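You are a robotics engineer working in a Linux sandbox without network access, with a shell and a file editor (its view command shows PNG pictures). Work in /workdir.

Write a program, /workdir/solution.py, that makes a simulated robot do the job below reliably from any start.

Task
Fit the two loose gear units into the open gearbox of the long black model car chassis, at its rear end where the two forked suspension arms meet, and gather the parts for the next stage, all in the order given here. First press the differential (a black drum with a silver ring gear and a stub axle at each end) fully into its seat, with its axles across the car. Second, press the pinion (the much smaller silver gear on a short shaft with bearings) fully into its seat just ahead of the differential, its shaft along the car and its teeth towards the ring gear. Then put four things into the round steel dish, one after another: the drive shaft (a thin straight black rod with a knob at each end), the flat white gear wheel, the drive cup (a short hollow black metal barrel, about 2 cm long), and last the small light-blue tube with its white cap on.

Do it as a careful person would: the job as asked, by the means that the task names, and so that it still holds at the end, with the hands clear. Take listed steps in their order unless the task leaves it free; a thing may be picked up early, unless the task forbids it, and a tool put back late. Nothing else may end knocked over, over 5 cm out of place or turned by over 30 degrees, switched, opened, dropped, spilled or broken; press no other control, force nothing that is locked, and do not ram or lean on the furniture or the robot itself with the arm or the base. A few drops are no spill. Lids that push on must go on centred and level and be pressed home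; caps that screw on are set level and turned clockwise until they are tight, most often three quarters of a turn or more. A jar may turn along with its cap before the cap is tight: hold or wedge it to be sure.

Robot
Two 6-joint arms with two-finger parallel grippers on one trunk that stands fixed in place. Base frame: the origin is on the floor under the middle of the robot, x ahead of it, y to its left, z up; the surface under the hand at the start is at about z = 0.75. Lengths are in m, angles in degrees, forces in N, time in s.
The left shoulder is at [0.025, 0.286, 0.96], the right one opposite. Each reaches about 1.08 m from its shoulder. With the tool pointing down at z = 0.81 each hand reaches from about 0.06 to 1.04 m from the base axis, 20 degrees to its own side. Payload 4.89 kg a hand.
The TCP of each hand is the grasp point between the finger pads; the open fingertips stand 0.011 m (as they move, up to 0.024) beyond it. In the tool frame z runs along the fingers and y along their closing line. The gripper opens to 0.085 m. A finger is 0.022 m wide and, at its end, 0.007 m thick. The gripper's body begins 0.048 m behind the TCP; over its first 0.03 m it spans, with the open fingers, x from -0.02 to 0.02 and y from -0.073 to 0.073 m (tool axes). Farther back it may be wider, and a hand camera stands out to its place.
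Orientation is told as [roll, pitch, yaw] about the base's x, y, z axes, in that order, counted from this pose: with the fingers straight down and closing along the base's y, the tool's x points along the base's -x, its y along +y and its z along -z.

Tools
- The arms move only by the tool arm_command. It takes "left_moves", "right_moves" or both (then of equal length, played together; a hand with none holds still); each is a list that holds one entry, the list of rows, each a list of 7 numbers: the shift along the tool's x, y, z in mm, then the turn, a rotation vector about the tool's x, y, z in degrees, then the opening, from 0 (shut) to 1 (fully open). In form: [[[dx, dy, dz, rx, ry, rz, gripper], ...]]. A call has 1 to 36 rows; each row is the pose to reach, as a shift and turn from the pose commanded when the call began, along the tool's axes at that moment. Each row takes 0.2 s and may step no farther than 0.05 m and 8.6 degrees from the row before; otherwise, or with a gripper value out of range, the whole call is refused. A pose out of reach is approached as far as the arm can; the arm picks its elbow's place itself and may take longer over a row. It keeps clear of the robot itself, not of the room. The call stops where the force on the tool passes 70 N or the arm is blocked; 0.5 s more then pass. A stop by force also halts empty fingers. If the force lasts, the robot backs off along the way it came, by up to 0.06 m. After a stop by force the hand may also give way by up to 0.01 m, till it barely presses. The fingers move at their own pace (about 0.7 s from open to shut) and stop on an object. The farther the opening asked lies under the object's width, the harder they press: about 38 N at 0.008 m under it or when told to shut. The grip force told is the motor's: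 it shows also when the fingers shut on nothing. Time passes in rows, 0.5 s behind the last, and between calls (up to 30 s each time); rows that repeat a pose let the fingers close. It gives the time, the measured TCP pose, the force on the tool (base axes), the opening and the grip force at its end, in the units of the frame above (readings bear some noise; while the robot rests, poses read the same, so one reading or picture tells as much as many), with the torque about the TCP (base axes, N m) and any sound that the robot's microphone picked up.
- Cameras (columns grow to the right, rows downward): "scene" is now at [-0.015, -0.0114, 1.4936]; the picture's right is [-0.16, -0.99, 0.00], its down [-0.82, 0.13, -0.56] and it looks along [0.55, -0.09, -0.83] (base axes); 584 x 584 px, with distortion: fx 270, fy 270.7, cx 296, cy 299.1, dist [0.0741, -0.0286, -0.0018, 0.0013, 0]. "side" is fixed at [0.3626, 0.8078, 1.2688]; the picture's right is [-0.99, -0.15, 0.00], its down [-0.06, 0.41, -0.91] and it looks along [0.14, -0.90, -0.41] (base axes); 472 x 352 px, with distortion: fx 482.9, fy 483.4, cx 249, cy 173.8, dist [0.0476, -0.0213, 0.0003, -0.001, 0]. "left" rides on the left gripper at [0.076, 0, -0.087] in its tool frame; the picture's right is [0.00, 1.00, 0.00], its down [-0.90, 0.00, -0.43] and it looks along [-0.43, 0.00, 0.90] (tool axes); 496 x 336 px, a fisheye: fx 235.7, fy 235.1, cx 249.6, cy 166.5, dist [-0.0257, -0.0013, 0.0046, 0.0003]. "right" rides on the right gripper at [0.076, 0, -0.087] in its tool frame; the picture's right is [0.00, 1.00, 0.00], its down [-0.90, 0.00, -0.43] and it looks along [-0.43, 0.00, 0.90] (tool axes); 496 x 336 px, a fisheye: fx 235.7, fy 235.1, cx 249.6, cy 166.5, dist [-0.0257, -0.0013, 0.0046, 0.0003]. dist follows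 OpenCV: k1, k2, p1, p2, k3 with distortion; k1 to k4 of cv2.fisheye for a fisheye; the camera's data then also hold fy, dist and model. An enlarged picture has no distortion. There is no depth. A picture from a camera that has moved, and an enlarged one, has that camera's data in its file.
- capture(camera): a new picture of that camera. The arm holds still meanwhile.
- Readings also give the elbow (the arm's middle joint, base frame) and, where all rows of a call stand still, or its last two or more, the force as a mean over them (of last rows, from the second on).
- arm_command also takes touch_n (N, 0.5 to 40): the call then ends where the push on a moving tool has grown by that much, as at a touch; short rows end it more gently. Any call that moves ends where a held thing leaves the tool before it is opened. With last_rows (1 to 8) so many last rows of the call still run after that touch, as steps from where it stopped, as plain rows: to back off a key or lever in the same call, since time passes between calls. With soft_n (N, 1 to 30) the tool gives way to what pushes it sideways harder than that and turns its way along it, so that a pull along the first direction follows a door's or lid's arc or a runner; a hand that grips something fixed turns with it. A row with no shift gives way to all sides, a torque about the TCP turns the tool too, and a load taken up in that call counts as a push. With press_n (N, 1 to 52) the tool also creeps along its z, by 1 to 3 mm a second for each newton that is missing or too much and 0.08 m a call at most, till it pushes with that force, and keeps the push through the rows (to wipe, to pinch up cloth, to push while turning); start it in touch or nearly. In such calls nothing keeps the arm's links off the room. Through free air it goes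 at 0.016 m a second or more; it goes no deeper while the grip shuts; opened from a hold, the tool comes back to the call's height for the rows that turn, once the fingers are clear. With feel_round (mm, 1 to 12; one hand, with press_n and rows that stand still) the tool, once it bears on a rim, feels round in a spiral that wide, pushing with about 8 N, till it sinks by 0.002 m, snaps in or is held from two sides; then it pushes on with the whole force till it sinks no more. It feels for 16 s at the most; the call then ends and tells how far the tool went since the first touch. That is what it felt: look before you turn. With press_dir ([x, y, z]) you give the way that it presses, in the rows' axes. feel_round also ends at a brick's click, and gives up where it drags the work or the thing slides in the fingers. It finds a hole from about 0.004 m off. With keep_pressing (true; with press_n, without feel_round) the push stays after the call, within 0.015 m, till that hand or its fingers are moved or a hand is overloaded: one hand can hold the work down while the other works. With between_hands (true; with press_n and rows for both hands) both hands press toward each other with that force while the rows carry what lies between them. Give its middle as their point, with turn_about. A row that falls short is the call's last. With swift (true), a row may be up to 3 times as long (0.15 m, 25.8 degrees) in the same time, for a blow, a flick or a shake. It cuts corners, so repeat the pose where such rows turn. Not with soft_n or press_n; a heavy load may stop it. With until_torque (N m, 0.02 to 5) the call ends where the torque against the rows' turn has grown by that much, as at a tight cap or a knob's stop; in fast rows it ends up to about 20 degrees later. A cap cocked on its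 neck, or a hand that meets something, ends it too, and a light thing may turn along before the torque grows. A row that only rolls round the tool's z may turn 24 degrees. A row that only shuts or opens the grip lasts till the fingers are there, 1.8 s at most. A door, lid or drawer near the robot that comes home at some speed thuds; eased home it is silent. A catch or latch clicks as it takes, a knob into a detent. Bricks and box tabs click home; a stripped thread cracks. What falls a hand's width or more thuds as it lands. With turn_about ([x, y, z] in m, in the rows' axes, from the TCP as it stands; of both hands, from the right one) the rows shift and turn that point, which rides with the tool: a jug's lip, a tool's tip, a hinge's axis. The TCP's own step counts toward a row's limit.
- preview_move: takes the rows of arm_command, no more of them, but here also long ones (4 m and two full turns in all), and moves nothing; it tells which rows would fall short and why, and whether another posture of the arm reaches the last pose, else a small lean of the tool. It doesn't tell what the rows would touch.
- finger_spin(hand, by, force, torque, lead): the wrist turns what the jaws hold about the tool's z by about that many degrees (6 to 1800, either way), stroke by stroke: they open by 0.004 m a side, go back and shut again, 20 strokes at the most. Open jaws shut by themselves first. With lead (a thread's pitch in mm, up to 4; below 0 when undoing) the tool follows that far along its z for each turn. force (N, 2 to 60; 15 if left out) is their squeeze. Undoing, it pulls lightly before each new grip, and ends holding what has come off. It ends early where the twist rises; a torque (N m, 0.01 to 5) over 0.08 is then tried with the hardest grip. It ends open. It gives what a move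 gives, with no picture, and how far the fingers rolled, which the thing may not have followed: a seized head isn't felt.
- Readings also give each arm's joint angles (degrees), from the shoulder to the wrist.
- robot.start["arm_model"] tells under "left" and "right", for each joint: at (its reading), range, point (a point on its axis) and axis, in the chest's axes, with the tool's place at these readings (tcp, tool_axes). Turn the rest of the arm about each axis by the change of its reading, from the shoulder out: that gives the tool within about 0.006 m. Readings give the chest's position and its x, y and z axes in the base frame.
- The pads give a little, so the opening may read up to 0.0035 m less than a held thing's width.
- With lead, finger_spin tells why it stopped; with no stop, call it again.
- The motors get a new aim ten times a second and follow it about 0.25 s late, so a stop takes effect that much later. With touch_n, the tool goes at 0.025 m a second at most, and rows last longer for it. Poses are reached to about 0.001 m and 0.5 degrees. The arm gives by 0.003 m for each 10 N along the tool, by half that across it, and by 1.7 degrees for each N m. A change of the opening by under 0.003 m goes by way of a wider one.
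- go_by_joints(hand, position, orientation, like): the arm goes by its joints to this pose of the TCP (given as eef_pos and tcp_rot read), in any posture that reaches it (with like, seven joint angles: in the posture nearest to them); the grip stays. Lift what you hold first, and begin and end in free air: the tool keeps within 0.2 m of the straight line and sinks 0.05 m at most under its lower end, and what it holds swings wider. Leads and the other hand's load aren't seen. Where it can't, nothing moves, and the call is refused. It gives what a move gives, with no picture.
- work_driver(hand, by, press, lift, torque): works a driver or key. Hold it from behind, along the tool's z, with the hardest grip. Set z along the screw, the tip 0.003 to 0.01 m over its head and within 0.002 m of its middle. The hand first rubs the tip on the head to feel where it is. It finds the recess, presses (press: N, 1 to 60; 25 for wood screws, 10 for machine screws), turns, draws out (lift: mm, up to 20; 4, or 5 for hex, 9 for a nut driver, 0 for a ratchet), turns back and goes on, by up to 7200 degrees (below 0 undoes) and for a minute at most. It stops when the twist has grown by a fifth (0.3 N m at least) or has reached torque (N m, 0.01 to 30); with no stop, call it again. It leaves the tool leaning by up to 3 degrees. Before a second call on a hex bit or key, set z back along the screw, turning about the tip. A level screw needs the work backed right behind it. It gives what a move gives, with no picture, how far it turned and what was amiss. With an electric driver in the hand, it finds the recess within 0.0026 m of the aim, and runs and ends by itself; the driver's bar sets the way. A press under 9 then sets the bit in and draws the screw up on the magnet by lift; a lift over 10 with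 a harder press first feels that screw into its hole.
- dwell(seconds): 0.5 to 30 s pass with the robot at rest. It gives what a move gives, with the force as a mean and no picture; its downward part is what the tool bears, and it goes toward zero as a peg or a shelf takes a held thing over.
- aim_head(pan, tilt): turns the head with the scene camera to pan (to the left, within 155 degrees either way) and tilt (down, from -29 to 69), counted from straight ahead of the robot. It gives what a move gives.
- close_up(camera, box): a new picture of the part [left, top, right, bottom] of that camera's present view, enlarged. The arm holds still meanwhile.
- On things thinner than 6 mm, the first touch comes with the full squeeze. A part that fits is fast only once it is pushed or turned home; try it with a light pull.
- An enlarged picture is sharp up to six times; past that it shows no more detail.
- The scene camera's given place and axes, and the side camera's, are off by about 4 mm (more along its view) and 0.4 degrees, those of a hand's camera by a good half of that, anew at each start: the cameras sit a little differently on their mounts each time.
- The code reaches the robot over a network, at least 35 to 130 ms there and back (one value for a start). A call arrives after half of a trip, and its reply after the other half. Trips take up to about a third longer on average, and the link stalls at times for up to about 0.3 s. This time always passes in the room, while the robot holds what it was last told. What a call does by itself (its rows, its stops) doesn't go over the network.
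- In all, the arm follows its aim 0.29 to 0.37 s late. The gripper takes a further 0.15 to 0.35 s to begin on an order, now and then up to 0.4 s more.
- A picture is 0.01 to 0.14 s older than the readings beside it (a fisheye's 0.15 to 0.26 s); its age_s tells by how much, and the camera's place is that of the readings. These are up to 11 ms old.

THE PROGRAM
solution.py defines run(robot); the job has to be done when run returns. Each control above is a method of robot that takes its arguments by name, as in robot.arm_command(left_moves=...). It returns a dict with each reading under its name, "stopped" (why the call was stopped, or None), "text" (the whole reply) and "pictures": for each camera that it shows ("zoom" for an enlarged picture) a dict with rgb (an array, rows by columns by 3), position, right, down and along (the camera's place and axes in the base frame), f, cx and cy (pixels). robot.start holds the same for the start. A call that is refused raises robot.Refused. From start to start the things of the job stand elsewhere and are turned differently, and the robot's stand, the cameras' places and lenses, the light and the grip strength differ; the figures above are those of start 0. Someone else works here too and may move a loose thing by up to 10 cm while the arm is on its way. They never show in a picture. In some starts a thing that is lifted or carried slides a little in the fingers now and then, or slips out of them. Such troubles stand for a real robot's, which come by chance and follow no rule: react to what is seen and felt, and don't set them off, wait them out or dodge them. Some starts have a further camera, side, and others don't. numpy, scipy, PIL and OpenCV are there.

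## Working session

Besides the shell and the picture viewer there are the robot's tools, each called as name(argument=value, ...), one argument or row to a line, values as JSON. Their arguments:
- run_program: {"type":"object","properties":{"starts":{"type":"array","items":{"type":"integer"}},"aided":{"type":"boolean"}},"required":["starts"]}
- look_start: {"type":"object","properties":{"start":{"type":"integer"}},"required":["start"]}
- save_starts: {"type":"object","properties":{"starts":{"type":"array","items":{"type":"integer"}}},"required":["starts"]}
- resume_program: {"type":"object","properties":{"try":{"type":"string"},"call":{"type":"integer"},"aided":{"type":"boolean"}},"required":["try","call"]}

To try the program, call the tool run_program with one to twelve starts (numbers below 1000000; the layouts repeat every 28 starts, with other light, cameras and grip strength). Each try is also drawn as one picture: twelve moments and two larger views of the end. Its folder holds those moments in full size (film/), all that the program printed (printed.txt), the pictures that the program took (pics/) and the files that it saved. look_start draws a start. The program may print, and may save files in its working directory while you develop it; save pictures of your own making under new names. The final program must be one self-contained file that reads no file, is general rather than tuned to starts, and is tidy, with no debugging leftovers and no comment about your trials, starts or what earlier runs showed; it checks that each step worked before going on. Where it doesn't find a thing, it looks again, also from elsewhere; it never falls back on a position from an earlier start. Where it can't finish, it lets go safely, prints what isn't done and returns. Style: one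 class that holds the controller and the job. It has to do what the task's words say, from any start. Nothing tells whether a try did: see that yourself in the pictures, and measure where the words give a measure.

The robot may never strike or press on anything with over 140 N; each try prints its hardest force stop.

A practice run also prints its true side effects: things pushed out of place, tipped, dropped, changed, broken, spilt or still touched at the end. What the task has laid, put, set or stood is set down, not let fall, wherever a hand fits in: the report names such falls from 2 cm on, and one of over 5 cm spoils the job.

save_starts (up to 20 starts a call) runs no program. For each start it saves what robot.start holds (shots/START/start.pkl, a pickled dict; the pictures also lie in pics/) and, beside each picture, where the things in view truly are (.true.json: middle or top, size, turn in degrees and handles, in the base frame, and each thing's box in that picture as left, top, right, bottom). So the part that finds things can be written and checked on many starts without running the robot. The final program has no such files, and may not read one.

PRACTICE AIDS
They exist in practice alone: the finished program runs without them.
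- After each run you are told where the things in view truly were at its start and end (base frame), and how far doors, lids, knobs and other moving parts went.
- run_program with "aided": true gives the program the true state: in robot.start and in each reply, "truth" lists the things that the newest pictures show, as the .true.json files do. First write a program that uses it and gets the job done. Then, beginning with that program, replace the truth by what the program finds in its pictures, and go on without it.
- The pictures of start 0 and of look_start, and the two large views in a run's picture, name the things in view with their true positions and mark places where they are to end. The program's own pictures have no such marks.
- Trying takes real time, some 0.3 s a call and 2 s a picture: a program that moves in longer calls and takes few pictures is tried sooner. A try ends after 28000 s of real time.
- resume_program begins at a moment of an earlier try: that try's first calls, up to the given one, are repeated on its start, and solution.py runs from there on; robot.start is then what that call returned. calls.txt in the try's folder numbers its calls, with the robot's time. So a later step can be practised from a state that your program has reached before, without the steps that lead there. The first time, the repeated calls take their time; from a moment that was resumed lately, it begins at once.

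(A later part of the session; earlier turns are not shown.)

resume_program(
  try="067_start582",
  call=61,
  aided=true,
)

```text
start 582: the program ran to its end; ended at 309 s after 99 calls; force stops 0; side effects: none; picture: runs/084_start582/film.png
truly, at the start (base frame, m): model car chassis middle [0.943, -0.171, 0.766], turned -179.0 degrees; drive shaft middle [0.47, -0.136, 0.753], turned -34.0 degrees; steel parts dish middle [0.525, -0.004, 0.76], turned -160.0 degrees; spur gear middle [0.45, -0.262, 0.752], turned 117.0 degrees; drive cup middle [0.854, 0.132, 0.756], turned 47.0 degrees; thread lock tube middle [0.779, 0.238, 0.756], turned 39.0 degrees; model rear wing middle [0.79, -0.4, 0.781], turned -6.0 degrees; small screwdriver middle [0.685, 0.314, 0.758], turned 7.0 degrees; 3 mm silver hex key middle [0.662, 0.359, 0.751], turned -10.0 degrees; white cap middle [0.76, 0.261, 0.758], turned 39.0 degrees; gearbox cover middle [0.788, -0.182, 0.761], turned 176.0 degrees; hub carrier middle [0.618, -0.464, 0.766], turned -70.0 degrees; wheel nut middle [0.615, -0.51, 0.78], turned -120.0 degrees; nine volt battery middle [0.769, -0.529, 0.778], turned -90.0 degrees; tester switch middle [0.69, -0.54, 0.78], slid to 0.0 (shut 0.0, open 0.01); tester knob middle [0.72, -0.545, 0.782], turned to 45.0 degrees (shut 0.0, open 135.0)
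truly, at the end (base frame, m): model car chassis middle [0.942, -0.171, 0.766], turned -179.0 degrees; drive shaft middle [0.47, -0.136, 0.753], turned -34.0 degrees; steel parts dish middle [0.525, -0.004, 0.76], turned -160.0 degrees; spur gear middle [0.45, -0.262, 0.752], turned 117.0 degrees; drive cup middle [0.854, 0.132, 0.756], turned 47.0 degrees; thread lock tube middle [0.779, 0.238, 0.756], turned 39.0 degrees; differential middle [0.941, 0.015, 0.782], turned -179.0 degrees; crown gear middle [0.944, 0.015, 0.782], turned to 3.7 degrees (shut 0.0, open 360.0); right suspension arm middle [0.891, 0.019, 0.779], turned to -0.0 degrees (shut 0.0, open 22.0); left suspension arm middle [0.987, 0.019, 0.777], turned to -0.0 degrees (shut 0.0, open 22.0); black screw middle [0.803, -0.003, 0.752], turned 130.0 degrees; black screw middle [0.8, -0.017, 0.752], turned 176.0 degrees; black screw middle [0.8, -0.04, 0.752], turned 176.0 degrees; black screw middle [0.8, -0.065, 0.752], turned 176.0 degrees; 2 mm black hex key middle [0.75, 0.075, 0.751], turned -102.0 degrees; gearbox cover middle [0.788, -0.182, 0.761], turned 176.0 degrees
truly, parts that move: tester switch slides from 0 (shut) to 10 (open) mm: 0 at the start, 0 to 0 on the way, 0 at the end; tester knob turns from 0 (shut) to 135 (open) degrees: 45 at the start, 45 to 45 on the way, 45 at the end; parts scale tare button slides from 0 (shut) to 2 (open) mm: -0 at the start, -0 to -0 on the way, -0 at the end; shock absorber rod slides from 0 (shut) to 11 (open) mm: -0 at the start, -0 to -0 on the way, -0 at the end; right suspension arm turns from 0 (shut) to 22 (open) degrees: -0 at the start, -0 to -0 on the way, -0 at the end; left suspension arm turns from 0 (shut) to 22 (open) degrees: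 -0 at the start, -0 to -0 on the way, -0 at the end; crown gear turns from 0 (shut) to 360 (open) degrees: -0 at the start, -2.2 to 6 on the way, 3.7 at the end; pinion shaft turns from 0 (shut) to 360 (open) degrees: -0 at the start, -0 to -0 on the way, -0 at the end
hands [0.9237, 0.0139, 0.8312] [0.4213, -0.5582, 0.9982] []
left gearbox [0.9433 0.015  0.7814] 0.6
above [903.6  17.3 842.4] [ 0.2 -0.4 -0.3] w15.2 g0.1 diff [0.943, 0.015, 0.782] t0 ch [0.943, -0.171, 0.766] t0 []
before shut [908.   16.  802.3] [ 0.6  0.4 -0.1] w15.2 g0.1 diff [0.942, 0.015, 0.782] t0 ch [0.943, -0.171, 0.766] t0 []
grasp True [907.9  15.8 802.7] [ 0.7 -0.6  0.7] w10.2 g9.8 diff [0.942, 0.015, 0.782] t0 ch [0.943, -0.17, 0.766] t0 []
0.5 [907.9  15.8 802.8] [-0.3  0.2  0.7] w10.2 g9.8 diff [0.942, 0.015, 0.782] t0 ch [0.943, -0.17, 0.766] t0 []
1.0 [907.9  15.8 802.8] [-0.1  0.1  0.5] w10.2 g9.4 diff [0.942, 0.015, 0.782] t0 ch [0.943, -0.17, 0.766] t0 []
1.5 [908.2  15.8 802.9] [-0.5  0.5 -2.3] w10.2 g9.9 diff [0.942, 0.016, 0.782] t0 ch [0.943, -0.17, 0.766] t0 []
2.0 [908.3  15.9 803. ] [-0.1 -0.1 -2.2] w10.2 g9.6 diff [0.942, 0.016, 0.782] t0 ch [0.943, -0.17, 0.766] t0 []
2.5 [908.   14.9 803. ] [-0.2 -0.2 -2.7] w10.2 g10.2 diff [0.941, 0.015, 0.782] t0 ch [0.943, -0.171, 0.766] t0 []
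3.0 [908.   14.8 803.2] [ 0.2 -0.1 -2.8] w10.2 g9.8 diff [0.941, 0.015, 0.782] t0 ch [0.943, -0.171, 0.766] t0 []
3.5 [908.   15.1 804.6] [-0.2 -0.1 -2.5] w10.2 g10.5 diff [0.941, 0.015, 0.783] t1 ch [0.942, -0.171, 0.767] t1 []
4.0 [908.1  16.  804.5] [ 0.5 -0.  -3.2] w10.2 g10.2 diff [0.942, 0.016, 0.783] t1 ch [0.942, -0.17, 0.767] t1 []
let go [903.4  16.9 832.9] [-0.3 -0.1 -0.4] w14.5 g0.1 diff [0.941, 0.015, 0.782] t0 ch [0.942, -0.171, 0.766] t0 []
pressed [924.5  14.8 836.1] [-0.2 -0.2 -0. ] w0.2 g29.4 diff [0.941, 0.015, 0.782] t0 ch [0.942, -0.171, 0.766] t0 []
```

```bash
cd /workdir && cp final_067.py solution.py && md5sum solution.py
```

```text
6dd7111e75baef7eb5872de2f2c285b2  solution.py
```

run_program(
  starts=[704,705,706,707,709,710,711,717,719,721,723,725],
)

```text
start 704: the program ran to its end; ended at 432 s after 215 calls; force stops 0; side effects: none; picture: runs/085_start704/film.png
truly, at the start (base frame, m): model car chassis middle [0.843, -0.171, 0.766], turned -179.0 degrees; drive shaft middle [0.426, -0.194, 0.753], turned -95.0 degrees; steel parts dish middle [0.412, 0.085, 0.76], turned -140.0 degrees; spur gear middle [0.367, -0.22, 0.752], turned -103.0 degrees; drive cup middle [0.754, 0.132, 0.756], turned 47.0 degrees; thread lock tube middle [0.679, 0.238, 0.756], turned 39.0 degrees; model rear wing middle [0.69, -0.4, 0.781], turned -6.0 degrees; nine volt battery middle [0.669, -0.529, 0.778], turned -90.0 degrees; white cap middle [0.66, 0.261, 0.758], turned 39.0 degrees; tester knob middle [0.62, -0.545, 0.782], turned to 45.0 degrees (shut 0.0, open 135.0); grease pot lid middle [0.75, 0.47, 0.779], turned -80.0 degrees; tester switch middle [0.59, -0.54, 0.78], slid to 0.0 (shut 0.0, open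 0.01); art brush middle [0.615, 0.43, 0.755], turned 2.0 degrees; small screwdriver middle [0.585, 0.314, 0.758], turned 7.0 degrees; wheel nut middle [0.515, -0.465, 0.78], turned -70.0 degrees; cocktail stick middle [0.723, 0.242, 0.751], turned -18.0 degrees
truly, at the end (base frame, m): model car chassis middle [0.843, -0.171, 0.766], turned -179.0 degrees; drive shaft middle [0.411, 0.075, 0.757], turned 180.0 degrees; steel parts dish middle [0.412, 0.085, 0.76], turned -140.0 degrees; spur gear middle [0.411, 0.108, 0.756], turned -25.0 degrees; drive cup middle [0.41, 0.058, 0.76], turned 0.0 degrees; thread lock tube middle [0.411, 0.087, 0.76], turned -90.0 degrees; parts scale tare button middle [0.529, 0.545, 0.769], slid to -0.0 (shut 0.0, open 0.002); model shock absorber middle [0.516, -0.565, 0.757], turned -90.0 degrees; hub carrier middle [0.517, -0.512, 0.766], turned -120.0 degrees; model shock absorber middle [0.516, -0.6, 0.757], turned -90.0 degrees; shock absorber rod middle [0.542, -0.565, 0.757], slid to -0.0 (shut 0.0, open 0.011); shock absorber rod middle [0.542, -0.6, 0.757], slid to -0.0 (shut 0.0, open 0.011); hub carrier middle [0.518, -0.464, 0.766], turned -70.0 degrees; tester knob middle [0.62, -0.545, 0.782], turned to 45.0 degrees (shut 0.0, open 135.0); instruction sheet middle [0.335, 0.7, 0.75], its own corners [[0.223, 0.763, 0.75], [0.238, 0.615, 0.75], [0.447, 0.637, 0.75], [0.432, 0.784, 0.75]], 100% lying open; parts scale middle [0.615, 0.6, 0.759], turned -90.0 degrees
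truly, parts that move: tester knob turns from 0 (shut) to 135 (open) degrees: 45 at the start, 45 to 45 on the way, 45 at the end; tester switch slides from 0 (shut) to 10 (open) mm: 0 at the start, 0 to 0 on the way, 0 at the end; parts scale tare button slides from 0 (shut) to 2 (open) mm: -0 at the start, -0 to -0 on the way, -0 at the end; shock absorber rod slides from 0 (shut) to 11 (open) mm: -0 at the start, -0 to -0 on the way, -0 at the end; right suspension arm turns from 0 (shut) to 22 (open) degrees: -0 at the start, -0 to -0 on the way, -0 at the end; left suspension arm turns from 0 (shut) to 22 (open) degrees: -0 at the start, -0 to -0 on the way, -0 at the end; crown gear turns from 0 (shut) to 360 (open) degrees: -0 at the start, -1.4 to -0 on the way, -1.4 at the end; pinion shaft turns from 0 (shut) to 360 (open) degrees: -0 at the start, -0 to -0 on the way, 0 at the end

start 705: the program ran to its end; ended at 655 s after 332 calls; force stops 0; side effects: none; picture: runs/085_start705/film.png
truly, at the start (base frame, m): model car chassis middle [0.893, -0.221, 0.766], turned -179.0 degrees; drive shaft middle [0.519, -0.268, 0.753], turned -166.0 degrees; steel parts dish middle [0.437, 0.041, 0.76], turned 57.0 degrees; spur gear middle [0.341, -0.242, 0.752], turned 33.0 degrees; drive cup middle [0.804, 0.082, 0.756], turned 47.0 degrees; thread lock tube middle [0.729, 0.188, 0.756], turned 39.0 degrees; white cap middle [0.71, 0.211, 0.758], turned 39.0 degrees; small screwdriver middle [0.635, 0.264, 0.758], turned 7.0 degrees; cocktail stick middle [0.773, 0.192, 0.751], turned -18.0 degrees; 3 mm silver hex key middle [0.612, 0.309, 0.751], turned -10.0 degrees; art brush middle [0.665, 0.38, 0.755], turned 2.0 degrees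; gearbox cover middle [0.738, -0.232, 0.761], turned 176.0 degrees; model rear wing middle [0.74, -0.45, 0.781], turned -6.0 degrees; art brush middle [0.65, 0.408, 0.755], turned -1.0 degrees; grease pot lid middle [0.8, 0.42, 0.779], turned -80.0 degrees; crown gear middle [0.617, -0.1, 0.765], turned to -0.0 degrees (shut 0.0, open 360.0)
truly, at the end (base frame, m): model car chassis middle [0.892, -0.221, 0.766], turned -179.0 degrees; drive shaft middle [0.435, 0.032, 0.758], turned -178.0 degrees; steel parts dish middle [0.437, 0.041, 0.76], turned 57.0 degrees; spur gear middle [0.436, 0.062, 0.756], turned 114.0 degrees; drive cup middle [0.436, 0.016, 0.76], turned -1.0 degrees; thread lock tube middle [0.437, 0.042, 0.761], turned -94.0 degrees; instruction sheet middle [0.385, 0.65, 0.75], its own corners [[0.273, 0.713, 0.75], [0.288, 0.565, 0.75], [0.497, 0.587, 0.75], [0.482, 0.734, 0.75]], 100% lying open; hub carrier middle [0.567, -0.562, 0.766], turned -120.0 degrees; hub carrier middle [0.568, -0.514, 0.766], turned -70.0 degrees; parts scale tare button middle [0.579, 0.495, 0.769], slid to -0.0 (shut 0.0, open 0.002); model shock absorber middle [0.566, -0.615, 0.757], turned -90.0 degrees; model shock absorber middle [0.566, -0.65, 0.757], turned -90.0 degrees; shock absorber rod middle [0.592, -0.615, 0.757], slid to -0.0 (shut 0.0, open 0.011); shock absorber rod middle [0.592, -0.65, 0.757], slid to -0.0 (shut 0.0, open 0.011); tester switch middle [0.64, -0.59, 0.78], slid to 0.0 (shut 0.0, open 0.01); tester knob middle [0.67, -0.595, 0.782], turned to 45.0 degrees (shut 0.0, open 135.0)
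truly, parts that move: crown gear turns from 0 (shut) to 360 (open) degrees: -0 at the start, -75.3 to -0 on the way, -75.2 at the end; parts scale tare button slides from 0 (shut) to 2 (open) mm: -0 at the start, -0 to -0 on the way, -0 at the end; shock absorber rod slides from 0 (shut) to 11 (open) mm: -0 at the start, -0 to -0 on the way, -0 at the end; tester switch slides from 0 (shut) to 10 (open) mm: 0 at the start, 0 to 0 on the way, 0 at the end; tester knob turns from 0 (shut) to 135 (open) degrees: 45 at the start, 45 to 45 on the way, 45 at the end; right suspension arm turns from 0 (shut) to 22 (open) degrees: -0 at the start, -0 to -0 on the way, -0 at the end; left suspension arm turns from 0 (shut) to 22 (open) degrees: -0 at the start, -0 to -0 on the way, -0 at the end; pinion shaft turns from 0 (shut) to 360 (open) degrees: -0 at the start, -0 to 0.1 on the way, 0.1 at the end
Trying again: stopped in row 10 (right hand): the held thing left the tool; the commanded pose is now the measured one
Trying again: the differential needs a better hold
Trying again: the differential hasn't snapped in

start 706: the program ran to its end; ended at 535 s after 271 calls; force stops 0; side effects: none; picture: runs/085_start706/film.png
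truly, at the start (base frame, m): model car chassis middle [0.893, -0.221, 0.766], turned -179.0 degrees; drive shaft middle [0.495, -0.163, 0.753], turned -35.0 degrees; steel parts dish middle [0.494, 0.062, 0.76], turned -158.0 degrees; spur gear middle [0.424, -0.192, 0.752], turned 164.0 degrees; drive cup middle [0.804, 0.082, 0.756], turned 47.0 degrees; thread lock tube middle [0.729, 0.188, 0.756], turned 39.0 degrees; small screwdriver middle [0.635, 0.264, 0.758], turned 7.0 degrees; 3 mm silver hex key middle [0.612, 0.309, 0.751], turned -10.0 degrees; white cap middle [0.71, 0.211, 0.758], turned 39.0 degrees; art brush middle [0.665, 0.38, 0.755], turned 2.0 degrees; model rear wing middle [0.74, -0.45, 0.781], turned -6.0 degrees; art brush middle [0.65, 0.408, 0.755], turned -1.0 degrees; gearbox cover middle [0.738, -0.232, 0.761], turned 176.0 degrees; steel washer middle [0.517, 0.075, 0.755], turned -118.0 degrees; parts scale tare button middle [0.579, 0.495, 0.769], slid to -0.0 (shut 0.0, open 0.002); grease pot lid middle [0.8, 0.42, 0.779], turned -80.0 degrees
truly, at the end (base frame, m): model car chassis middle [0.893, -0.221, 0.766], turned -179.0 degrees; drive shaft middle [0.494, 0.053, 0.758], turned 0.0 degrees; steel parts dish middle [0.494, 0.062, 0.76], turned -158.0 degrees; spur gear middle [0.492, 0.085, 0.756], turned -143.0 degrees; drive cup middle [0.494, 0.033, 0.76], turned 0.0 degrees; thread lock tube middle [0.492, 0.063, 0.76], turned -94.0 degrees; instruction sheet middle [0.385, 0.65, 0.75], its own corners [[0.273, 0.713, 0.75], [0.288, 0.565, 0.75], [0.497, 0.587, 0.75], [0.482, 0.734, 0.75]], 100% lying open; hub carrier middle [0.567, -0.562, 0.766], turned -120.0 degrees; hub carrier middle [0.568, -0.514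, 0.766], turned -70.0 degrees; model shock absorber middle [0.566, -0.615, 0.757], turned -90.0 degrees; parts scale tare button middle [0.579, 0.495, 0.769], slid to -0.0 (shut 0.0, open 0.002); model shock absorber middle [0.566, -0.65, 0.757], turned -90.0 degrees; shock absorber rod middle [0.592, -0.615, 0.757], slid to -0.0 (shut 0.0, open 0.011); shock absorber rod middle [0.592, -0.65, 0.757], slid to -0.0 (shut 0.0, open 0.011); tester switch middle [0.64, -0.59, 0.78], slid to 0.0 (shut 0.0, open 0.01); tester knob middle [0.67, -0.595, 0.782], turned to 45.0 degrees (shut 0.0, open 135.0)
truly, parts that move: parts scale tare button slides from 0 (shut) to 2 (open) mm: -0 at the start, -0 to -0 on the way, -0 at the end; tester switch slides from 0 (shut) to 10 (open) mm: 0 at the start, 0 to 0 on the way, 0 at the end; shock absorber rod slides from 0 (shut) to 11 (open) mm: -0 at the start, -0 to -0 on the way, -0 at the end; tester knob turns from 0 (shut) to 135 (open) degrees: 45 at the start, 45 to 45 on the way, 45 at the end; right suspension arm turns from 0 (shut) to 22 (open) degrees: -0 at the start, -0 to -0 on the way, -0 at the end; left suspension arm turns from 0 (shut) to 22 (open) degrees: -0 at the start, -0 to -0 on the way, -0 at the end; crown gear turns from 0 (shut) to 360 (open) degrees: -0 at the start, -0 to 6.4 on the way, 6.3 at the end; pinion shaft turns from 0 (shut) to 360 (open) degrees: -0 at the start, -0 to 0.2 on the way, 0.1 at the end
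Trying again: stopped in row 12 (right hand): the held thing left the tool; the commanded pose is now the measured one

start 707: the program ran to its end; ended at 429 s after 214 calls; force stops 0; side effects: none; picture: runs/085_start707/film.png
truly, at the start (base frame, m): model car chassis middle [0.843, -0.171, 0.766], turned -179.0 degrees; drive shaft middle [0.387, -0.112, 0.753], turned -24.0 degrees; steel parts dish middle [0.453, -0.011, 0.76], turned 72.0 degrees; spur gear middle [0.36, -0.231, 0.752], turned 116.0 degrees; drive cup middle [0.754, 0.132, 0.756], turned 47.0 degrees; thread lock tube middle [0.679, 0.238, 0.756], turned 39.0 degrees; gearbox cover middle [0.688, -0.182, 0.761], turned 176.0 degrees; model rear wing middle [0.69, -0.4, 0.781], turned -6.0 degrees; small screwdriver middle [0.585, 0.314, 0.758], turned 7.0 degrees; crown gear middle [0.567, -0.05, 0.765], turned to -0.0 degrees (shut 0.0, open 360.0); white cap middle [0.66, 0.261, 0.758], turned 39.0 degrees; differential middle [0.564, -0.05, 0.764], turned 180.0 degrees; 3 mm silver hex key middle [0.562, 0.359, 0.751], turned -10.0 degrees; art brush middle [0.615, 0.43, 0.755], turned 2.0 degrees; cocktail stick middle [0.723, 0.242, 0.751], turned -18.0 degrees; wheel nut middle [0.515, -0.465, 0.78], turned -70.0 degrees
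truly, at the end (base frame, m): model car chassis middle [0.843, -0.171, 0.766], turned -179.0 degrees; drive shaft middle [0.453, -0.02, 0.757], turned 0.0 degrees; steel parts dish middle [0.453, -0.011, 0.76], turned 72.0 degrees; spur gear middle [0.453, 0.011, 0.756], turned -164.0 degrees; drive cup middle [0.452, -0.035, 0.761], turned 1.0 degrees; thread lock tube middle [0.452, -0.01, 0.76], turned -96.0 degrees; parts scale tare button middle [0.529, 0.545, 0.769], slid to -0.0 (shut 0.0, open 0.002); model shock absorber middle [0.516, -0.565, 0.757], turned -90.0 degrees; model shock absorber middle [0.516, -0.6, 0.757], turned -90.0 degrees; hub carrier middle [0.517, -0.512, 0.766], turned -120.0 degrees; shock absorber rod middle [0.542, -0.565, 0.757], slid to -0.0 (shut 0.0, open 0.011); tester switch middle [0.59, -0.54, 0.78], slid to 0.0 (shut 0.0, open 0.01); hub carrier middle [0.518, -0.464, 0.766], turned -70.0 degrees; tester knob middle [0.62, -0.545, 0.782], turned to 45.0 degrees (shut 0.0, open 135.0); instruction sheet middle [0.335, 0.7, 0.75], its own corners [[0.223, 0.763, 0.75], [0.238, 0.615, 0.75], [0.447, 0.637, 0.75], [0.432, 0.784, 0.75]], 100% lying open; parts scale middle [0.615, 0.6, 0.759], turned -90.0 degrees
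truly, parts that move: crown gear turns from 0 (shut) to 360 (open) degrees: -0 at the start, -1.1 to -0 on the way, -1.1 at the end; parts scale tare button slides from 0 (shut) to 2 (open) mm: -0 at the start, -0 to -0 on the way, -0 at the end; shock absorber rod slides from 0 (shut) to 11 (open) mm: -0 at the start, -0 to -0 on the way, -0 at the end; tester switch slides from 0 (shut) to 10 (open) mm: 0 at the start, 0 to 0 on the way, 0 at the end; right suspension arm turns from 0 (shut) to 22 (open) degrees: -0 at the start, -0 to -0 on the way, -0 at the end; left suspension arm turns from 0 (shut) to 22 (open) degrees: -0 at the start, -0 to -0 on the way, -0 at the end; pinion shaft turns from 0 (shut) to 360 (open) degrees: -0 at the start, -0 to -0 on the way, 0 at the end; grub screw turns from 0 (shut) to 400 (open) degrees: -0 at the start, -0 to -0 on the way, 0 at the end

start 709: the program ran to its end; ended at 509 s after 272 calls; force stops 0; side effects: none; picture: runs/085_start709/film.png
truly, at the start (base frame, m): model car chassis middle [0.893, -0.271, 0.766], turned -179.0 degrees; drive shaft middle [0.494, -0.22, 0.753], turned -174.0 degrees; steel parts dish middle [0.499, -0.025, 0.76], turned -102.0 degrees; spur gear middle [0.42, -0.237, 0.752], turned -84.0 degrees; drive cup middle [0.804, 0.032, 0.756], turned 47.0 degrees; thread lock tube middle [0.729, 0.138, 0.756], turned 39.0 degrees; white cap middle [0.71, 0.161, 0.758], turned 39.0 degrees; small screwdriver middle [0.635, 0.214, 0.758], turned 7.0 degrees; 3 mm silver hex key middle [0.612, 0.259, 0.751], turned -10.0 degrees; cocktail stick middle [0.773, 0.142, 0.751], turned -18.0 degrees; gearbox cover middle [0.738, -0.282, 0.761], turned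 176.0 degrees; model rear wing middle [0.74, -0.5, 0.781], turned -6.0 degrees; art brush middle [0.665, 0.33, 0.755], turned 2.0 degrees; art brush middle [0.65, 0.358, 0.755], turned -1.0 degrees; cocktail stick middle [0.835, 0.175, 0.751], turned -59.0 degrees; crown gear middle [0.617, -0.15, 0.765], turned to -0.0 degrees (shut 0.0, open 360.0)
truly, at the end (base frame, m): model car chassis middle [0.889, -0.27, 0.766], turned 180.0 degrees; drive shaft middle [0.499, -0.037, 0.757], turned -180.0 degrees; steel parts dish middle [0.499, -0.025, 0.76], turned -102.0 degrees; spur gear middle [0.497, -0.002, 0.758], turned -2.0 degrees; drive cup middle [0.498, -0.049, 0.76], turned 0.0 degrees; thread lock tube middle [0.497, -0.024, 0.76], turned -95.0 degrees; instruction sheet middle [0.385, 0.6, 0.75], its own corners [[0.273, 0.663, 0.75], [0.288, 0.515, 0.75], [0.497, 0.537, 0.75], [0.482, 0.684, 0.75]], 100% lying open; hub carrier middle [0.568, -0.564, 0.766], turned -70.0 degrees; hub carrier middle [0.567, -0.612, 0.766], turned -120.0 degrees; model shock absorber middle [0.566, -0.665, 0.757], turned -90.0 degrees; parts scale tare button middle [0.579, 0.445, 0.769], slid to -0.0 (shut 0.0, open 0.002); shock absorber rod middle [0.592, -0.665, 0.757], slid to -0.0 (shut 0.0, open 0.011); model shock absorber middle [0.566, -0.7, 0.757], turned -90.0 degrees; shock absorber rod middle [0.592, -0.7, 0.757], slid to -0.0 (shut 0.0, open 0.011); tester knob middle [0.67, -0.645, 0.782], turned to 45.0 degrees (shut 0.0, open 135.0); parts scale middle [0.665, 0.5, 0.759], turned -90.0 degrees
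truly, parts that move: crown gear turns from 0 (shut) to 360 (open) degrees: -0 at the start, -0.3 to 10.7 on the way, 10.5 at the end; parts scale tare button slides from 0 (shut) to 2 (open) mm: -0 at the start, -0 to -0 on the way, -0 at the end; tester switch slides from 0 (shut) to 10 (open) mm: 0 at the start, 0 to 0 on the way, 0 at the end; shock absorber rod slides from 0 (shut) to 11 (open) mm: -0 at the start, -0 to -0 on the way, -0 at the end; tester knob turns from 0 (shut) to 135 (open) degrees: 45 at the start, 45 to 45 on the way, 45 at the end; left suspension arm turns from 0 (shut) to 22 (open) degrees: -0 at the start, -0 to -0 on the way, -0 at the end; right suspension arm turns from 0 (shut) to 22 (open) degrees: -0 at the start, -0 to -0 on the way, -0 at the end; pinion shaft turns from 0 (shut) to 360 (open) degrees: -0 at the start, -0.1 to -0 on the way, -0.1 at the end
Trying again: the differential hasn't snapped in

start 710: the program ran to its end; ended at 431 s after 208 calls; force stops 0; side effects: none; picture: runs/085_start710/film.png
truly, at the start (base frame, m): model car chassis middle [0.843, -0.171, 0.766], turned -179.0 degrees; drive shaft middle [0.433, -0.164, 0.753], turned -172.0 degrees; steel parts dish middle [0.444, 0.025, 0.76], turned 40.0 degrees; spur gear middle [0.403, -0.237, 0.752], turned -141.0 degrees; drive cup middle [0.754, 0.132, 0.756], turned 47.0 degrees; thread lock tube middle [0.679, 0.238, 0.756], turned 39.0 degrees; white cap middle [0.66, 0.261, 0.758], turned 39.0 degrees; cocktail stick middle [0.723, 0.242, 0.751], turned -18.0 degrees; model rear wing middle [0.69, -0.4, 0.781], turned -6.0 degrees; small screwdriver middle [0.585, 0.314, 0.758], turned 7.0 degrees; cocktail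 stick middle [0.785, 0.275, 0.751], turned -59.0 degrees; cocktail stick middle [0.8, 0.28, 0.751], turned -50.0 degrees; 2 mm black hex key middle [0.65, 0.075, 0.751], turned -102.0 degrees; 3 mm silver hex key middle [0.562, 0.359, 0.751], turned -10.0 degrees; gearbox cover middle [0.688, -0.182, 0.761], turned 176.0 degrees; art brush middle [0.615, 0.43, 0.755], turned 2.0 degrees
truly, at the end (base frame, m): model car chassis middle [0.843, -0.171, 0.766], turned -179.0 degrees; drive shaft middle [0.444, 0.015, 0.757], turned -180.0 degrees; steel parts dish middle [0.444, 0.025, 0.76], turned 40.0 degrees; spur gear middle [0.443, 0.049, 0.756], turned -56.0 degrees; drive cup middle [0.443, 0.001, 0.76], turned 0.0 degrees; thread lock tube middle [0.443, 0.028, 0.76], turned -94.0 degrees; parts scale tare button middle [0.529, 0.545, 0.769], slid to -0.0 (shut 0.0, open 0.002); model shock absorber middle [0.516, -0.565, 0.757], turned -90.0 degrees; model shock absorber middle [0.516, -0.6, 0.757], turned -90.0 degrees; hub carrier middle [0.517, -0.512, 0.766], turned -120.0 degrees; hub carrier middle [0.518, -0.464, 0.766], turned -70.0 degrees; tester knob middle [0.62, -0.545, 0.782], turned to 45.0 degrees (shut 0.0, open 135.0); instruction sheet middle [0.335, 0.7, 0.75], its own corners [[0.223, 0.763, 0.75], [0.238, 0.615, 0.75], [0.447, 0.637, 0.75], [0.432, 0.784, 0.75]], 100% lying open; parts scale middle [0.615, 0.6, 0.759], turned -90.0 degrees; servo tester middle [0.631, -0.545, 0.763], turned -90.0 degrees; art brush middle [0.6, 0.458, 0.755], turned -1.0 degrees
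truly, parts that move: parts scale tare button slides from 0 (shut) to 2 (open) mm: -0 at the start, -0 to -0 on the way, -0 at the end; tester knob turns from 0 (shut) to 135 (open) degrees: 45 at the start, 45 to 45 on the way, 45 at the end; shock absorber rod slides from 0 (shut) to 11 (open) mm: -0 at the start, -0 to -0 on the way, -0 at the end; tester switch slides from 0 (shut) to 10 (open) mm: 0 at the start, 0 to 0 on the way, 0 at the end; left suspension arm turns from 0 (shut) to 22 (open) degrees: -0 at the start, -0 to -0 on the way, -0 at the end; right suspension arm turns from 0 (shut) to 22 (open) degrees: -0 at the start, -0 to -0 on the way, -0 at the end; crown gear turns from 0 (shut) to 360 (open) degrees: -0 at the start, -5.1 to -0 on the way, -3 at the end; pinion shaft turns from 0 (shut) to 360 (open) degrees: -0 at the start, -0 to -0 on the way, -0 at the end

start 711: the program ran to its end; ended at 445 s after 222 calls; force stops 0; side effects: none; picture: runs/085_start711/film.png
truly, at the start (base frame, m): model car chassis middle [0.893, -0.271, 0.766], turned -179.0 degrees; drive shaft middle [0.483, -0.195, 0.753], turned 45.0 degrees; steel parts dish middle [0.507, -0.033, 0.76], turned -70.0 degrees; spur gear middle [0.404, -0.292, 0.752], turned -95.0 degrees; drive cup middle [0.804, 0.032, 0.756], turned 47.0 degrees; thread lock tube middle [0.729, 0.138, 0.756], turned 39.0 degrees; small screwdriver middle [0.635, 0.214, 0.758], turned 7.0 degrees; white cap middle [0.71, 0.161, 0.758], turned 39.0 degrees; 3 mm silver hex key middle [0.612, 0.259, 0.751], turned -10.0 degrees; gearbox cover middle [0.738, -0.282, 0.761], turned 176.0 degrees; crown gear middle [0.617, -0.15, 0.765], turned to -0.0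 degrees (shut 0.0, open 360.0); differential middle [0.614, -0.15, 0.764], turned 180.0 degrees; cocktail stick middle [0.773, 0.142, 0.751], turned -18.0 degrees; art brush middle [0.665, 0.33, 0.755], turned 2.0 degrees; model rear wing middle [0.74, -0.5, 0.781], turned -6.0 degrees; steel washer middle [0.517, -0.006, 0.755], turned -70.0 degrees
truly, at the end (base frame, m): model car chassis middle [0.893, -0.271, 0.766], turned -179.0 degrees; drive shaft middle [0.506, -0.043, 0.757], turned 0.0 degrees; steel parts dish middle [0.507, -0.032, 0.76], turned -71.0 degrees; spur gear middle [0.508, -0.009, 0.758], turned -2.0 degrees; drive cup middle [0.504, -0.057, 0.76], turned -1.0 degrees; thread lock tube middle [0.504, -0.03, 0.76], turned -91.0 degrees; instruction sheet middle [0.385, 0.6, 0.75], its own corners [[0.273, 0.663, 0.75], [0.288, 0.515, 0.75], [0.497, 0.537, 0.75], [0.482, 0.684, 0.75]], 100% lying open; hub carrier middle [0.568, -0.564, 0.766], turned -70.0 degrees; hub carrier middle [0.567, -0.612, 0.766], turned -120.0 degrees; model shock absorber middle [0.566, -0.665, 0.757], turned -90.0 degrees; parts scale tare button middle [0.579, 0.445, 0.769], slid to -0.0 (shut 0.0, open 0.002); model shock absorber middle [0.566, -0.7, 0.757], turned -90.0 degrees; tester knob middle [0.67, -0.645, 0.782], turned to 45.0 degrees (shut 0.0, open 135.0); parts scale middle [0.665, 0.5, 0.759], turned -90.0 degrees; servo tester middle [0.681, -0.645, 0.763], turned -90.0 degrees; nine volt battery middle [0.719, -0.629, 0.778], turned -90.0 degrees
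truly, parts that move: crown gear turns from 0 (shut) to 360 (open) degrees: -0 at the start, -0.6 to -0 on the way, -0.6 at the end; parts scale tare button slides from 0 (shut) to 2 (open) mm: -0 at the start, -0 to -0 on the way, -0 at the end; shock absorber rod slides from 0 (shut) to 11 (open) mm: -0 at the start, -0 to -0 on the way, -0 at the end; tester switch slides from 0 (shut) to 10 (open) mm: 0 at the start, 0 to 0 on the way, 0 at the end; right suspension arm turns from 0 (shut) to 22 (open) degrees: -0 at the start, -0 to -0 on the way, -0 at the end; left suspension arm turns from 0 (shut) to 22 (open) degrees: -0 at the start, -0 to -0 on the way, -0 at the end; pinion shaft turns from 0 (shut) to 360 (open) degrees: -0 at the start, -0 to -0 on the way, -0 at the end; grub screw turns from 0 (shut) to 400 (open) degrees: -0 at the start, -0 to -0 on the way, 0 at the end

start 717: the program ran to its end; ended at 430 s after 217 calls; force stops 0; side effects: none; picture: runs/085_start717/film.png
truly, at the start (base frame, m): model car chassis middle [0.893, -0.171, 0.766], turned -179.0 degrees; drive shaft middle [0.353, -0.113, 0.753], turned -12.0 degrees; steel parts dish middle [0.438, -0.009, 0.76], turned 53.0 degrees; spur gear middle [0.319, -0.188, 0.752], turned -152.0 degrees; drive cup middle [0.804, 0.132, 0.756], turned 47.0 degrees; thread lock tube middle [0.729, 0.238, 0.756], turned 39.0 degrees; art brush middle [0.665, 0.43, 0.755], turned 2.0 degrees; grease pot lid middle [0.8, 0.47, 0.779], turned -80.0 degrees; white cap middle [0.71, 0.261, 0.758], turned 39.0 degrees; art brush middle [0.65, 0.458, 0.755], turned -1.0 degrees; 3 mm silver hex key middle [0.612, 0.359, 0.751], turned -10.0 degrees; small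 screwdriver middle [0.635, 0.314, 0.758], turned 7.0 degrees; grease pot middle [0.8, 0.47, 0.765], turned -80.0 degrees; blue cap middle [0.98, 0.42, 0.848], turned -75.0 degrees; parts scale tare button middle [0.579, 0.545, 0.769], slid to -0.0 (shut 0.0, open 0.002); parts scale middle [0.665, 0.6, 0.759], turned -90.0 degrees
truly, at the end (base frame, m): model car chassis middle [0.893, -0.171, 0.766], turned -179.0 degrees; drive shaft middle [0.437, -0.018, 0.758], turned 0.0 degrees; steel parts dish middle [0.438, -0.009, 0.76], turned 53.0 degrees; spur gear middle [0.438, 0.014, 0.756], turned -82.0 degrees; drive cup middle [0.437, -0.038, 0.76], turned 0.0 degrees; thread lock tube middle [0.437, -0.009, 0.76], turned -92.0 degrees; parts scale tare button middle [0.579, 0.545, 0.769], slid to -0.0 (shut 0.0, open 0.002); model shock absorber middle [0.566, -0.565, 0.757], turned -90.0 degrees; instruction sheet middle [0.385, 0.7, 0.75], its own corners [[0.273, 0.763, 0.75], [0.288, 0.615, 0.75], [0.497, 0.637, 0.75], [0.482, 0.784, 0.75]], 100% lying open; hub carrier middle [0.567, -0.512, 0.766], turned -120.0 degrees; model shock absorber middle [0.566, -0.6, 0.757], turned -90.0 degrees; shock absorber rod middle [0.592, -0.565, 0.757], slid to -0.0 (shut 0.0, open 0.011); hub carrier middle [0.568, -0.464, 0.766], turned -70.0 degrees; shock absorber rod middle [0.592, -0.6, 0.757], slid to -0.0 (shut 0.0, open 0.011); tester switch middle [0.64, -0.54, 0.78], slid to 0.0 (shut 0.0, open 0.01); tester knob middle [0.67, -0.545, 0.782], turned to 45.0 degrees (shut 0.0, open 135.0)
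truly, parts that move: parts scale tare button slides from 0 (shut) to 2 (open) mm: -0 at the start, -0 to -0 on the way, -0 at the end; crown gear turns from 0 (shut) to 360 (open) degrees: -0 at the start, -0.8 to 0.6 on the way, 0.5 at the end; shock absorber rod slides from 0 (shut) to 11 (open) mm: -0 at the start, -0 to -0 on the way, -0 at the end; tester switch slides from 0 (shut) to 10 (open) mm: 0 at the start, 0 to 0 on the way, 0 at the end; tester knob turns from 0 (shut) to 135 (open) degrees: 45 at the start, 45 to 45 on the way, 45 at the end; right suspension arm turns from 0 (shut) to 22 (open) degrees: -0 at the start, -0 to -0 on the way, -0 at the end; left suspension arm turns from 0 (shut) to 22 (open) degrees: -0 at the start, -0 to -0 on the way, -0 at the end; pinion shaft turns from 0 (shut) to 360 (open) degrees: -0 at the start, -0 to 0.2 on the way, 0.1 at the end

start 719: the program ran to its end; ended at 416 s after 213 calls; force stops 0; side effects: none; picture: runs/085_start719/film.png
truly, at the start (base frame, m): model car chassis middle [0.843, -0.221, 0.766], turned -179.0 degrees; drive shaft middle [0.42, -0.284, 0.753], turned 145.0 degrees; steel parts dish middle [0.44, -0.059, 0.76], turned 14.0 degrees; spur gear middle [0.341, -0.293, 0.752], turned -40.0 degrees; drive cup middle [0.754, 0.082, 0.756], turned 47.0 degrees; thread lock tube middle [0.679, 0.188, 0.756], turned 39.0 degrees; white cap middle [0.66, 0.211, 0.758], turned 39.0 degrees; small screwdriver middle [0.585, 0.264, 0.758], turned 7.0 degrees; pinion shaft middle [0.55, 0.001, 0.756], turned to -0.0 degrees (shut 0.0, open 360.0); pinion in its bearings middle [0.55, 0.0, 0.756], turned -180.0 degrees; 3 mm silver hex key middle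 [0.562, 0.309, 0.751], turned -10.0 degrees; crown gear middle [0.567, -0.1, 0.765], turned to -0.0 degrees (shut 0.0, open 360.0); differential middle [0.564, -0.1, 0.764], turned 180.0 degrees; gearbox cover middle [0.688, -0.232, 0.761], turned 176.0 degrees; steel washer middle [0.415, -0.068, 0.755], turned 54.0 degrees; right suspension arm middle [0.792, -0.031, 0.779], turned to -0.0 degrees (shut 0.0, open 22.0)
truly, at the end (base frame, m): model car chassis middle [0.843, -0.221, 0.766], turned -179.0 degrees; drive shaft middle [0.439, -0.069, 0.758], turned -180.0 degrees; steel parts dish middle [0.44, -0.059, 0.76], turned 14.0 degrees; spur gear middle [0.441, -0.037, 0.756], turned 42.0 degrees; drive cup middle [0.44, -0.085, 0.76], turned 0.0 degrees; thread lock tube middle [0.439, -0.058, 0.76], turned -91.0 degrees; wheel nut middle [0.515, -0.56, 0.78], turned -120.0 degrees; wheel nut middle [0.515, -0.515, 0.78], turned -70.0 degrees; hub carrier middle [0.517, -0.561, 0.766], turned -120.0 degrees; parts scale tare button middle [0.529, 0.495, 0.769], slid to -0.0 (shut 0.0, open 0.002); hub carrier middle [0.518, -0.514, 0.766], turned -70.0 degrees; model shock absorber middle [0.517, -0.615, 0.757], turned -90.0 degrees; instruction sheet middle [0.335, 0.65, 0.75], its own corners [[0.223, 0.713, 0.75], [0.238, 0.565, 0.75], [0.447, 0.587, 0.75], [0.432, 0.735, 0.75]], 100% lying open; shock absorber rod middle [0.542, -0.615, 0.757], slid to -0.0 (shut 0.0, open 0.011); model shock absorber middle [0.517, -0.65, 0.757], turned -90.0 degrees; tester switch middle [0.59, -0.59, 0.78], slid to 0.0 (shut 0.0, open 0.01)
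truly, parts that move: pinion shaft turns from 0 (shut) to 360 (open) degrees: -0 at the start, -0 to -0 on the way, -0 at the end; crown gear turns from 0 (shut) to 360 (open) degrees: -0 at the start, -0.2 to 2.9 on the way, 2.8 at the end; right suspension arm turns from 0 (shut) to 22 (open) degrees: -0 at the start, -0 to -0 on the way, -0 at the end; parts scale tare button slides from 0 (shut) to 2 (open) mm: -0 at the start, -0 to -0 on the way, -0 at the end; shock absorber rod slides from 0 (shut) to 11 (open) mm: -0 at the start, -0 to -0 on the way, -0 at the end; tester switch slides from 0 (shut) to 10 (open) mm: 0 at the start, 0 to 0 on the way, 0 at the end; left suspension arm turns from 0 (shut) to 22 (open) degrees: -0 at the start, -0 to -0 on the way, -0 at the end; grub screw turns from 0 (shut) to 400 (open) degrees: -0 at the start, -0 to -0 on the way, 0 at the end

start 721: the program ran to its end; ended at 576 s after 296 calls; force stops 0; side effects: none; picture: runs/085_start721/film.png
truly, at the start (base frame, m): model car chassis middle [0.893, -0.221, 0.766], turned -179.0 degrees; drive shaft middle [0.494, -0.151, 0.753], turned -4.0 degrees; steel parts dish middle [0.49, -0.038, 0.76], turned -106.0 degrees; spur gear middle [0.398, -0.238, 0.752], turned 108.0 degrees; drive cup middle [0.804, 0.082, 0.756], turned 47.0 degrees; thread lock tube middle [0.729, 0.188, 0.756], turned 39.0 degrees; small screwdriver middle [0.635, 0.264, 0.758], turned 7.0 degrees; model rear wing middle [0.74, -0.45, 0.781], turned -6.0 degrees; 3 mm silver hex key middle [0.612, 0.309, 0.751], turned -10.0 degrees; gearbox cover middle [0.738, -0.232, 0.761], turned 176.0 degrees; hub carrier middle [0.568, -0.514, 0.766], turned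 -70.0 degrees; crown gear middle [0.617, -0.1, 0.765], turned to -0.0 degrees (shut 0.0, open 360.0); white cap middle [0.71, 0.211, 0.758], turned 39.0 degrees; pinion shaft middle [0.6, 0.001, 0.756], turned to -0.0 degrees (shut 0.0, open 360.0); steel washer middle [0.494, -0.012, 0.755], turned -66.0 degrees; hub carrier middle [0.567, -0.562, 0.766], turned -120.0 degrees
truly, at the end (base frame, m): model car chassis middle [0.892, -0.22, 0.766], turned -179.0 degrees; drive shaft middle [0.489, -0.048, 0.757], turned 0.0 degrees; steel parts dish middle [0.49, -0.038, 0.76], turned -106.0 degrees; spur gear middle [0.491, -0.015, 0.758], turned -171.0 degrees; drive cup middle [0.49, -0.066, 0.76], turned 0.0 degrees; thread lock tube middle [0.486, -0.037, 0.76], turned -94.0 degrees; instruction sheet middle [0.385, 0.65, 0.75], its own corners [[0.273, 0.713, 0.75], [0.288, 0.565, 0.75], [0.497, 0.587, 0.75], [0.482, 0.734, 0.75]], 100% lying open; hub carrier middle [0.567, -0.562, 0.766], turned -120.0 degrees; hub carrier middle [0.568, -0.514, 0.766], turned -70.0 degrees; parts scale tare button middle [0.579, 0.495, 0.769], slid to -0.0 (shut 0.0, open 0.002); model shock absorber middle [0.566, -0.615, 0.757], turned -90.0 degrees; model shock absorber middle [0.566, -0.65, 0.757], turned -90.0 degrees; shock absorber rod middle [0.592, -0.615, 0.757], slid to -0.0 (shut 0.0, open 0.011); shock absorber rod middle [0.592, -0.65, 0.757], slid to -0.0 (shut 0.0, open 0.011); tester switch middle [0.64, -0.59, 0.78], slid to 0.0 (shut 0.0, open 0.01); tester knob middle [0.67, -0.595, 0.782], turned to 45.0 degrees (shut 0.0, open 135.0)
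truly, parts that move: crown gear turns from 0 (shut) to 360 (open) degrees: -0 at the start, -63.1 to 0.5 on the way, -58.9 at the end; pinion shaft turns from 0 (shut) to 360 (open) degrees: -0 at the start, -0 to -0 on the way, 0 at the end; parts scale tare button slides from 0 (shut) to 2 (open) mm: -0 at the start, -0 to -0 on the way, -0 at the end; shock absorber rod slides from 0 (shut) to 11 (open) mm: -0 at the start, -0 to -0 on the way, -0 at the end; tester switch slides from 0 (shut) to 10 (open) mm: 0 at the start, 0 to 0 on the way, 0 at the end; tester knob turns from 0 (shut) to 135 (open) degrees: 45 at the start, 45 to 45 on the way, 45 at the end; right suspension arm turns from 0 (shut) to 22 (open) degrees: -0 at the start, -0 to -0 on the way, -0 at the end; left suspension arm turns from 0 (shut) to 22 (open) degrees: -0 at the start, -0 to -0 on the way, -0 at the end
Trying again: stopped in row 12 (right hand): the held thing left the tool; the commanded pose is now the measured one
Trying again: the differential hasn't snapped in

start 723: the program ran to its end; ended at 406 s after 205 calls; force stops 0; side effects: none; picture: runs/085_start723/film.png
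truly, at the start (base frame, m): model car chassis middle [0.893, -0.271, 0.766], turned -179.0 degrees; drive shaft middle [0.504, -0.285, 0.753], turned 165.0 degrees; steel parts dish middle [0.419, -0.074, 0.76], turned -64.0 degrees; spur gear middle [0.375, -0.316, 0.752], turned 27.0 degrees; drive cup middle [0.804, 0.032, 0.756], turned 47.0 degrees; thread lock tube middle [0.729, 0.138, 0.756], turned 39.0 degrees; gearbox cover middle [0.738, -0.282, 0.761], turned 176.0 degrees; crown gear middle [0.617, -0.15, 0.765], turned to -0.0 degrees (shut 0.0, open 360.0); differential middle [0.614, -0.15, 0.764], turned 180.0 degrees; model rear wing middle [0.74, -0.5, 0.781], turned -6.0 degrees; pinion shaft middle [0.6, -0.049, 0.756], turned to -0.0 degrees (shut 0.0, open 360.0); pinion in its bearings middle [0.6, -0.05, 0.756], turned 180.0 degrees; small screwdriver middle [0.635, 0.214, 0.758], turned 7.0 degrees; hub carrier middle [0.568, -0.564, 0.766], turned -70.0 degrees; white cap middle [0.71, 0.161, 0.758], turned 39.0 degrees; 2 mm black hex key middle [0.7, -0.025, 0.751], turned -102.0 degrees
truly, at the end (base frame, m): model car chassis middle [0.893, -0.271, 0.766], turned -179.0 degrees; drive shaft middle [0.419, -0.082, 0.757], turned -180.0 degrees; steel parts dish middle [0.419, -0.074, 0.76], turned -64.0 degrees; spur gear middle [0.42, -0.051, 0.758], turned 124.0 degrees; drive cup middle [0.417, -0.103, 0.76], turned 0.0 degrees; thread lock tube middle [0.417, -0.073, 0.76], turned -94.0 degrees; instruction sheet middle [0.385, 0.6, 0.75], its own corners [[0.273, 0.663, 0.75], [0.288, 0.515, 0.75], [0.497, 0.537, 0.75], [0.482, 0.684, 0.75]], 100% lying open; hub carrier middle [0.568, -0.564, 0.766], turned -70.0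 degrees; hub carrier middle [0.567, -0.612, 0.766], turned -120.0 degrees; parts scale tare button middle [0.579, 0.445, 0.769], slid to -0.0 (shut 0.0, open 0.002); model shock absorber middle [0.566, -0.665, 0.757], turned -90.0 degrees; shock absorber rod middle [0.592, -0.665, 0.757], slid to -0.0 (shut 0.0, open 0.011); model shock absorber middle [0.566, -0.7, 0.757], turned -90.0 degrees; tester switch middle [0.64, -0.64, 0.78], slid to 0.0 (shut 0.0, open 0.01); shock absorber rod middle [0.592, -0.7, 0.757], slid to -0.0 (shut 0.0, open 0.011); tester knob middle [0.67, -0.645, 0.782], turned to 45.0 degrees (shut 0.0, open 135.0)
truly, parts that move: crown gear turns from 0 (shut) to 360 (open) degrees: -0 at the start, -0.3 to 4.8 on the way, 4.8 at the end; pinion shaft turns from 0 (shut) to 360 (open) degrees: -0 at the start, -0 to -0 on the way, -0 at the end; parts scale tare button slides from 0 (shut) to 2 (open) mm: -0 at the start, -0 to -0 on the way, -0 at the end; shock absorber rod slides from 0 (shut) to 11 (open) mm: -0 at the start, -0 to -0 on the way, -0 at the end; tester switch slides from 0 (shut) to 10 (open) mm: 0 at the start, 0 to 0 on the way, 0 at the end; tester knob turns from 0 (shut) to 135 (open) degrees: 45 at the start, 45 to 45 on the way, 45 at the end; right suspension arm turns from 0 (shut) to 22 (open) degrees: -0 at the start, -0 to -0 on the way, -0 at the end; left suspension arm turns from 0 (shut) to 22 (open) degrees: -0 at the start, -0 to -0 on the way, -0 at the end

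start 725: the program ran to its end; ended at 425 s after 214 calls; force stops 0; side effects: none; picture: runs/085_start725/film.png
truly, at the start (base frame, m): model car chassis middle [0.893, -0.221, 0.766], turned -179.0 degrees; drive shaft middle [0.399, -0.255, 0.753], turned 164.0 degrees; steel parts dish middle [0.463, -0.053, 0.76], turned -63.0 degrees; spur gear middle [0.351, -0.202, 0.752], turned -134.0 degrees; drive cup middle [0.804, 0.082, 0.756], turned 47.0 degrees; thread lock tube middle [0.729, 0.188, 0.756], turned 39.0 degrees; small screwdriver middle [0.635, 0.264, 0.758], turned 7.0 degrees; pinion shaft middle [0.6, 0.001, 0.756], turned to -0.0 degrees (shut 0.0, open 360.0); white cap middle [0.71, 0.211, 0.758], turned 39.0 degrees; 3 mm silver hex key middle [0.612, 0.309, 0.751], turned -10.0 degrees; steel washer middle [0.469, -0.025, 0.755], turned -63.0 degrees; 2 mm black hex key middle [0.7, 0.025, 0.751], turned -102.0 degrees; steel washer middle [0.449, -0.031, 0.755], turned -23.0 degrees; gearbox cover middle [0.738, -0.232, 0.761], turned 176.0 degrees; model rear wing middle [0.74, -0.45, 0.781], turned -6.0 degrees; crown gear middle [0.617, -0.1, 0.765], turned to -0.0 degrees (shut 0.0, open 360.0)
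truly, at the end (base frame, m): model car chassis middle [0.893, -0.221, 0.766], turned -179.0 degrees; drive shaft middle [0.462, -0.063, 0.757], turned 180.0 degrees; steel parts dish middle [0.463, -0.053, 0.76], turned -63.0 degrees; spur gear middle [0.464, -0.028, 0.758], turned -59.0 degrees; drive cup middle [0.463, -0.077, 0.76], turned 0.0 degrees; thread lock tube middle [0.462, -0.05, 0.76], turned -93.0 degrees; wheel nut middle [0.565, -0.56, 0.78], turned -120.0 degrees; instruction sheet middle [0.385, 0.65, 0.75], its own corners [[0.273, 0.713, 0.75], [0.288, 0.565, 0.75], [0.497, 0.587, 0.75], [0.482, 0.734, 0.75]], 100% lying open; hub carrier middle [0.567, -0.562, 0.766], turned -120.0 degrees; hub carrier middle [0.568, -0.514, 0.766], turned -70.0 degrees; parts scale tare button middle [0.579, 0.495, 0.769], slid to -0.0 (shut 0.0, open 0.002); model shock absorber middle [0.566, -0.615, 0.757], turned -90.0 degrees; model shock absorber middle [0.566, -0.65, 0.757], turned -90.0 degrees; shock absorber rod middle [0.592, -0.615, 0.757], slid to -0.0 (shut 0.0, open 0.011); shock absorber rod middle [0.592, -0.65, 0.757], slid to -0.0 (shut 0.0, open 0.011); tester switch middle [0.64, -0.59, 0.78], slid to 0.0 (shut 0.0, open 0.01)
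truly, parts that move: pinion shaft turns from 0 (shut) to 360 (open) degrees: -0 at the start, -0 to -0 on the way, -0 at the end; crown gear turns from 0 (shut) to 360 (open) degrees: -0 at the start, -0 to 1.4 on the way, 1.4 at the end; parts scale tare button slides from 0 (shut) to 2 (open) mm: -0 at the start, -0 to -0 on the way, -0 at the end; shock absorber rod slides from 0 (shut) to 11 (open) mm: -0 at the start, -0 to -0 on the way, -0 at the end; tester switch slides from 0 (shut) to 10 (open) mm: 0 at the start, 0 to 0 on the way, 0 at the end; right suspension arm turns from 0 (shut) to 22 (open) degrees: -0 at the start, -0 to -0 on the way, -0 at the end; left suspension arm turns from 0 (shut) to 22 (open) degrees: -0 at the start, -0 to -0 on the way, -0 at the end; grub screw turns from 0 (shut) to 400 (open) degrees: -0 at the start, -0 to -0 on the way, 0 at the end
```

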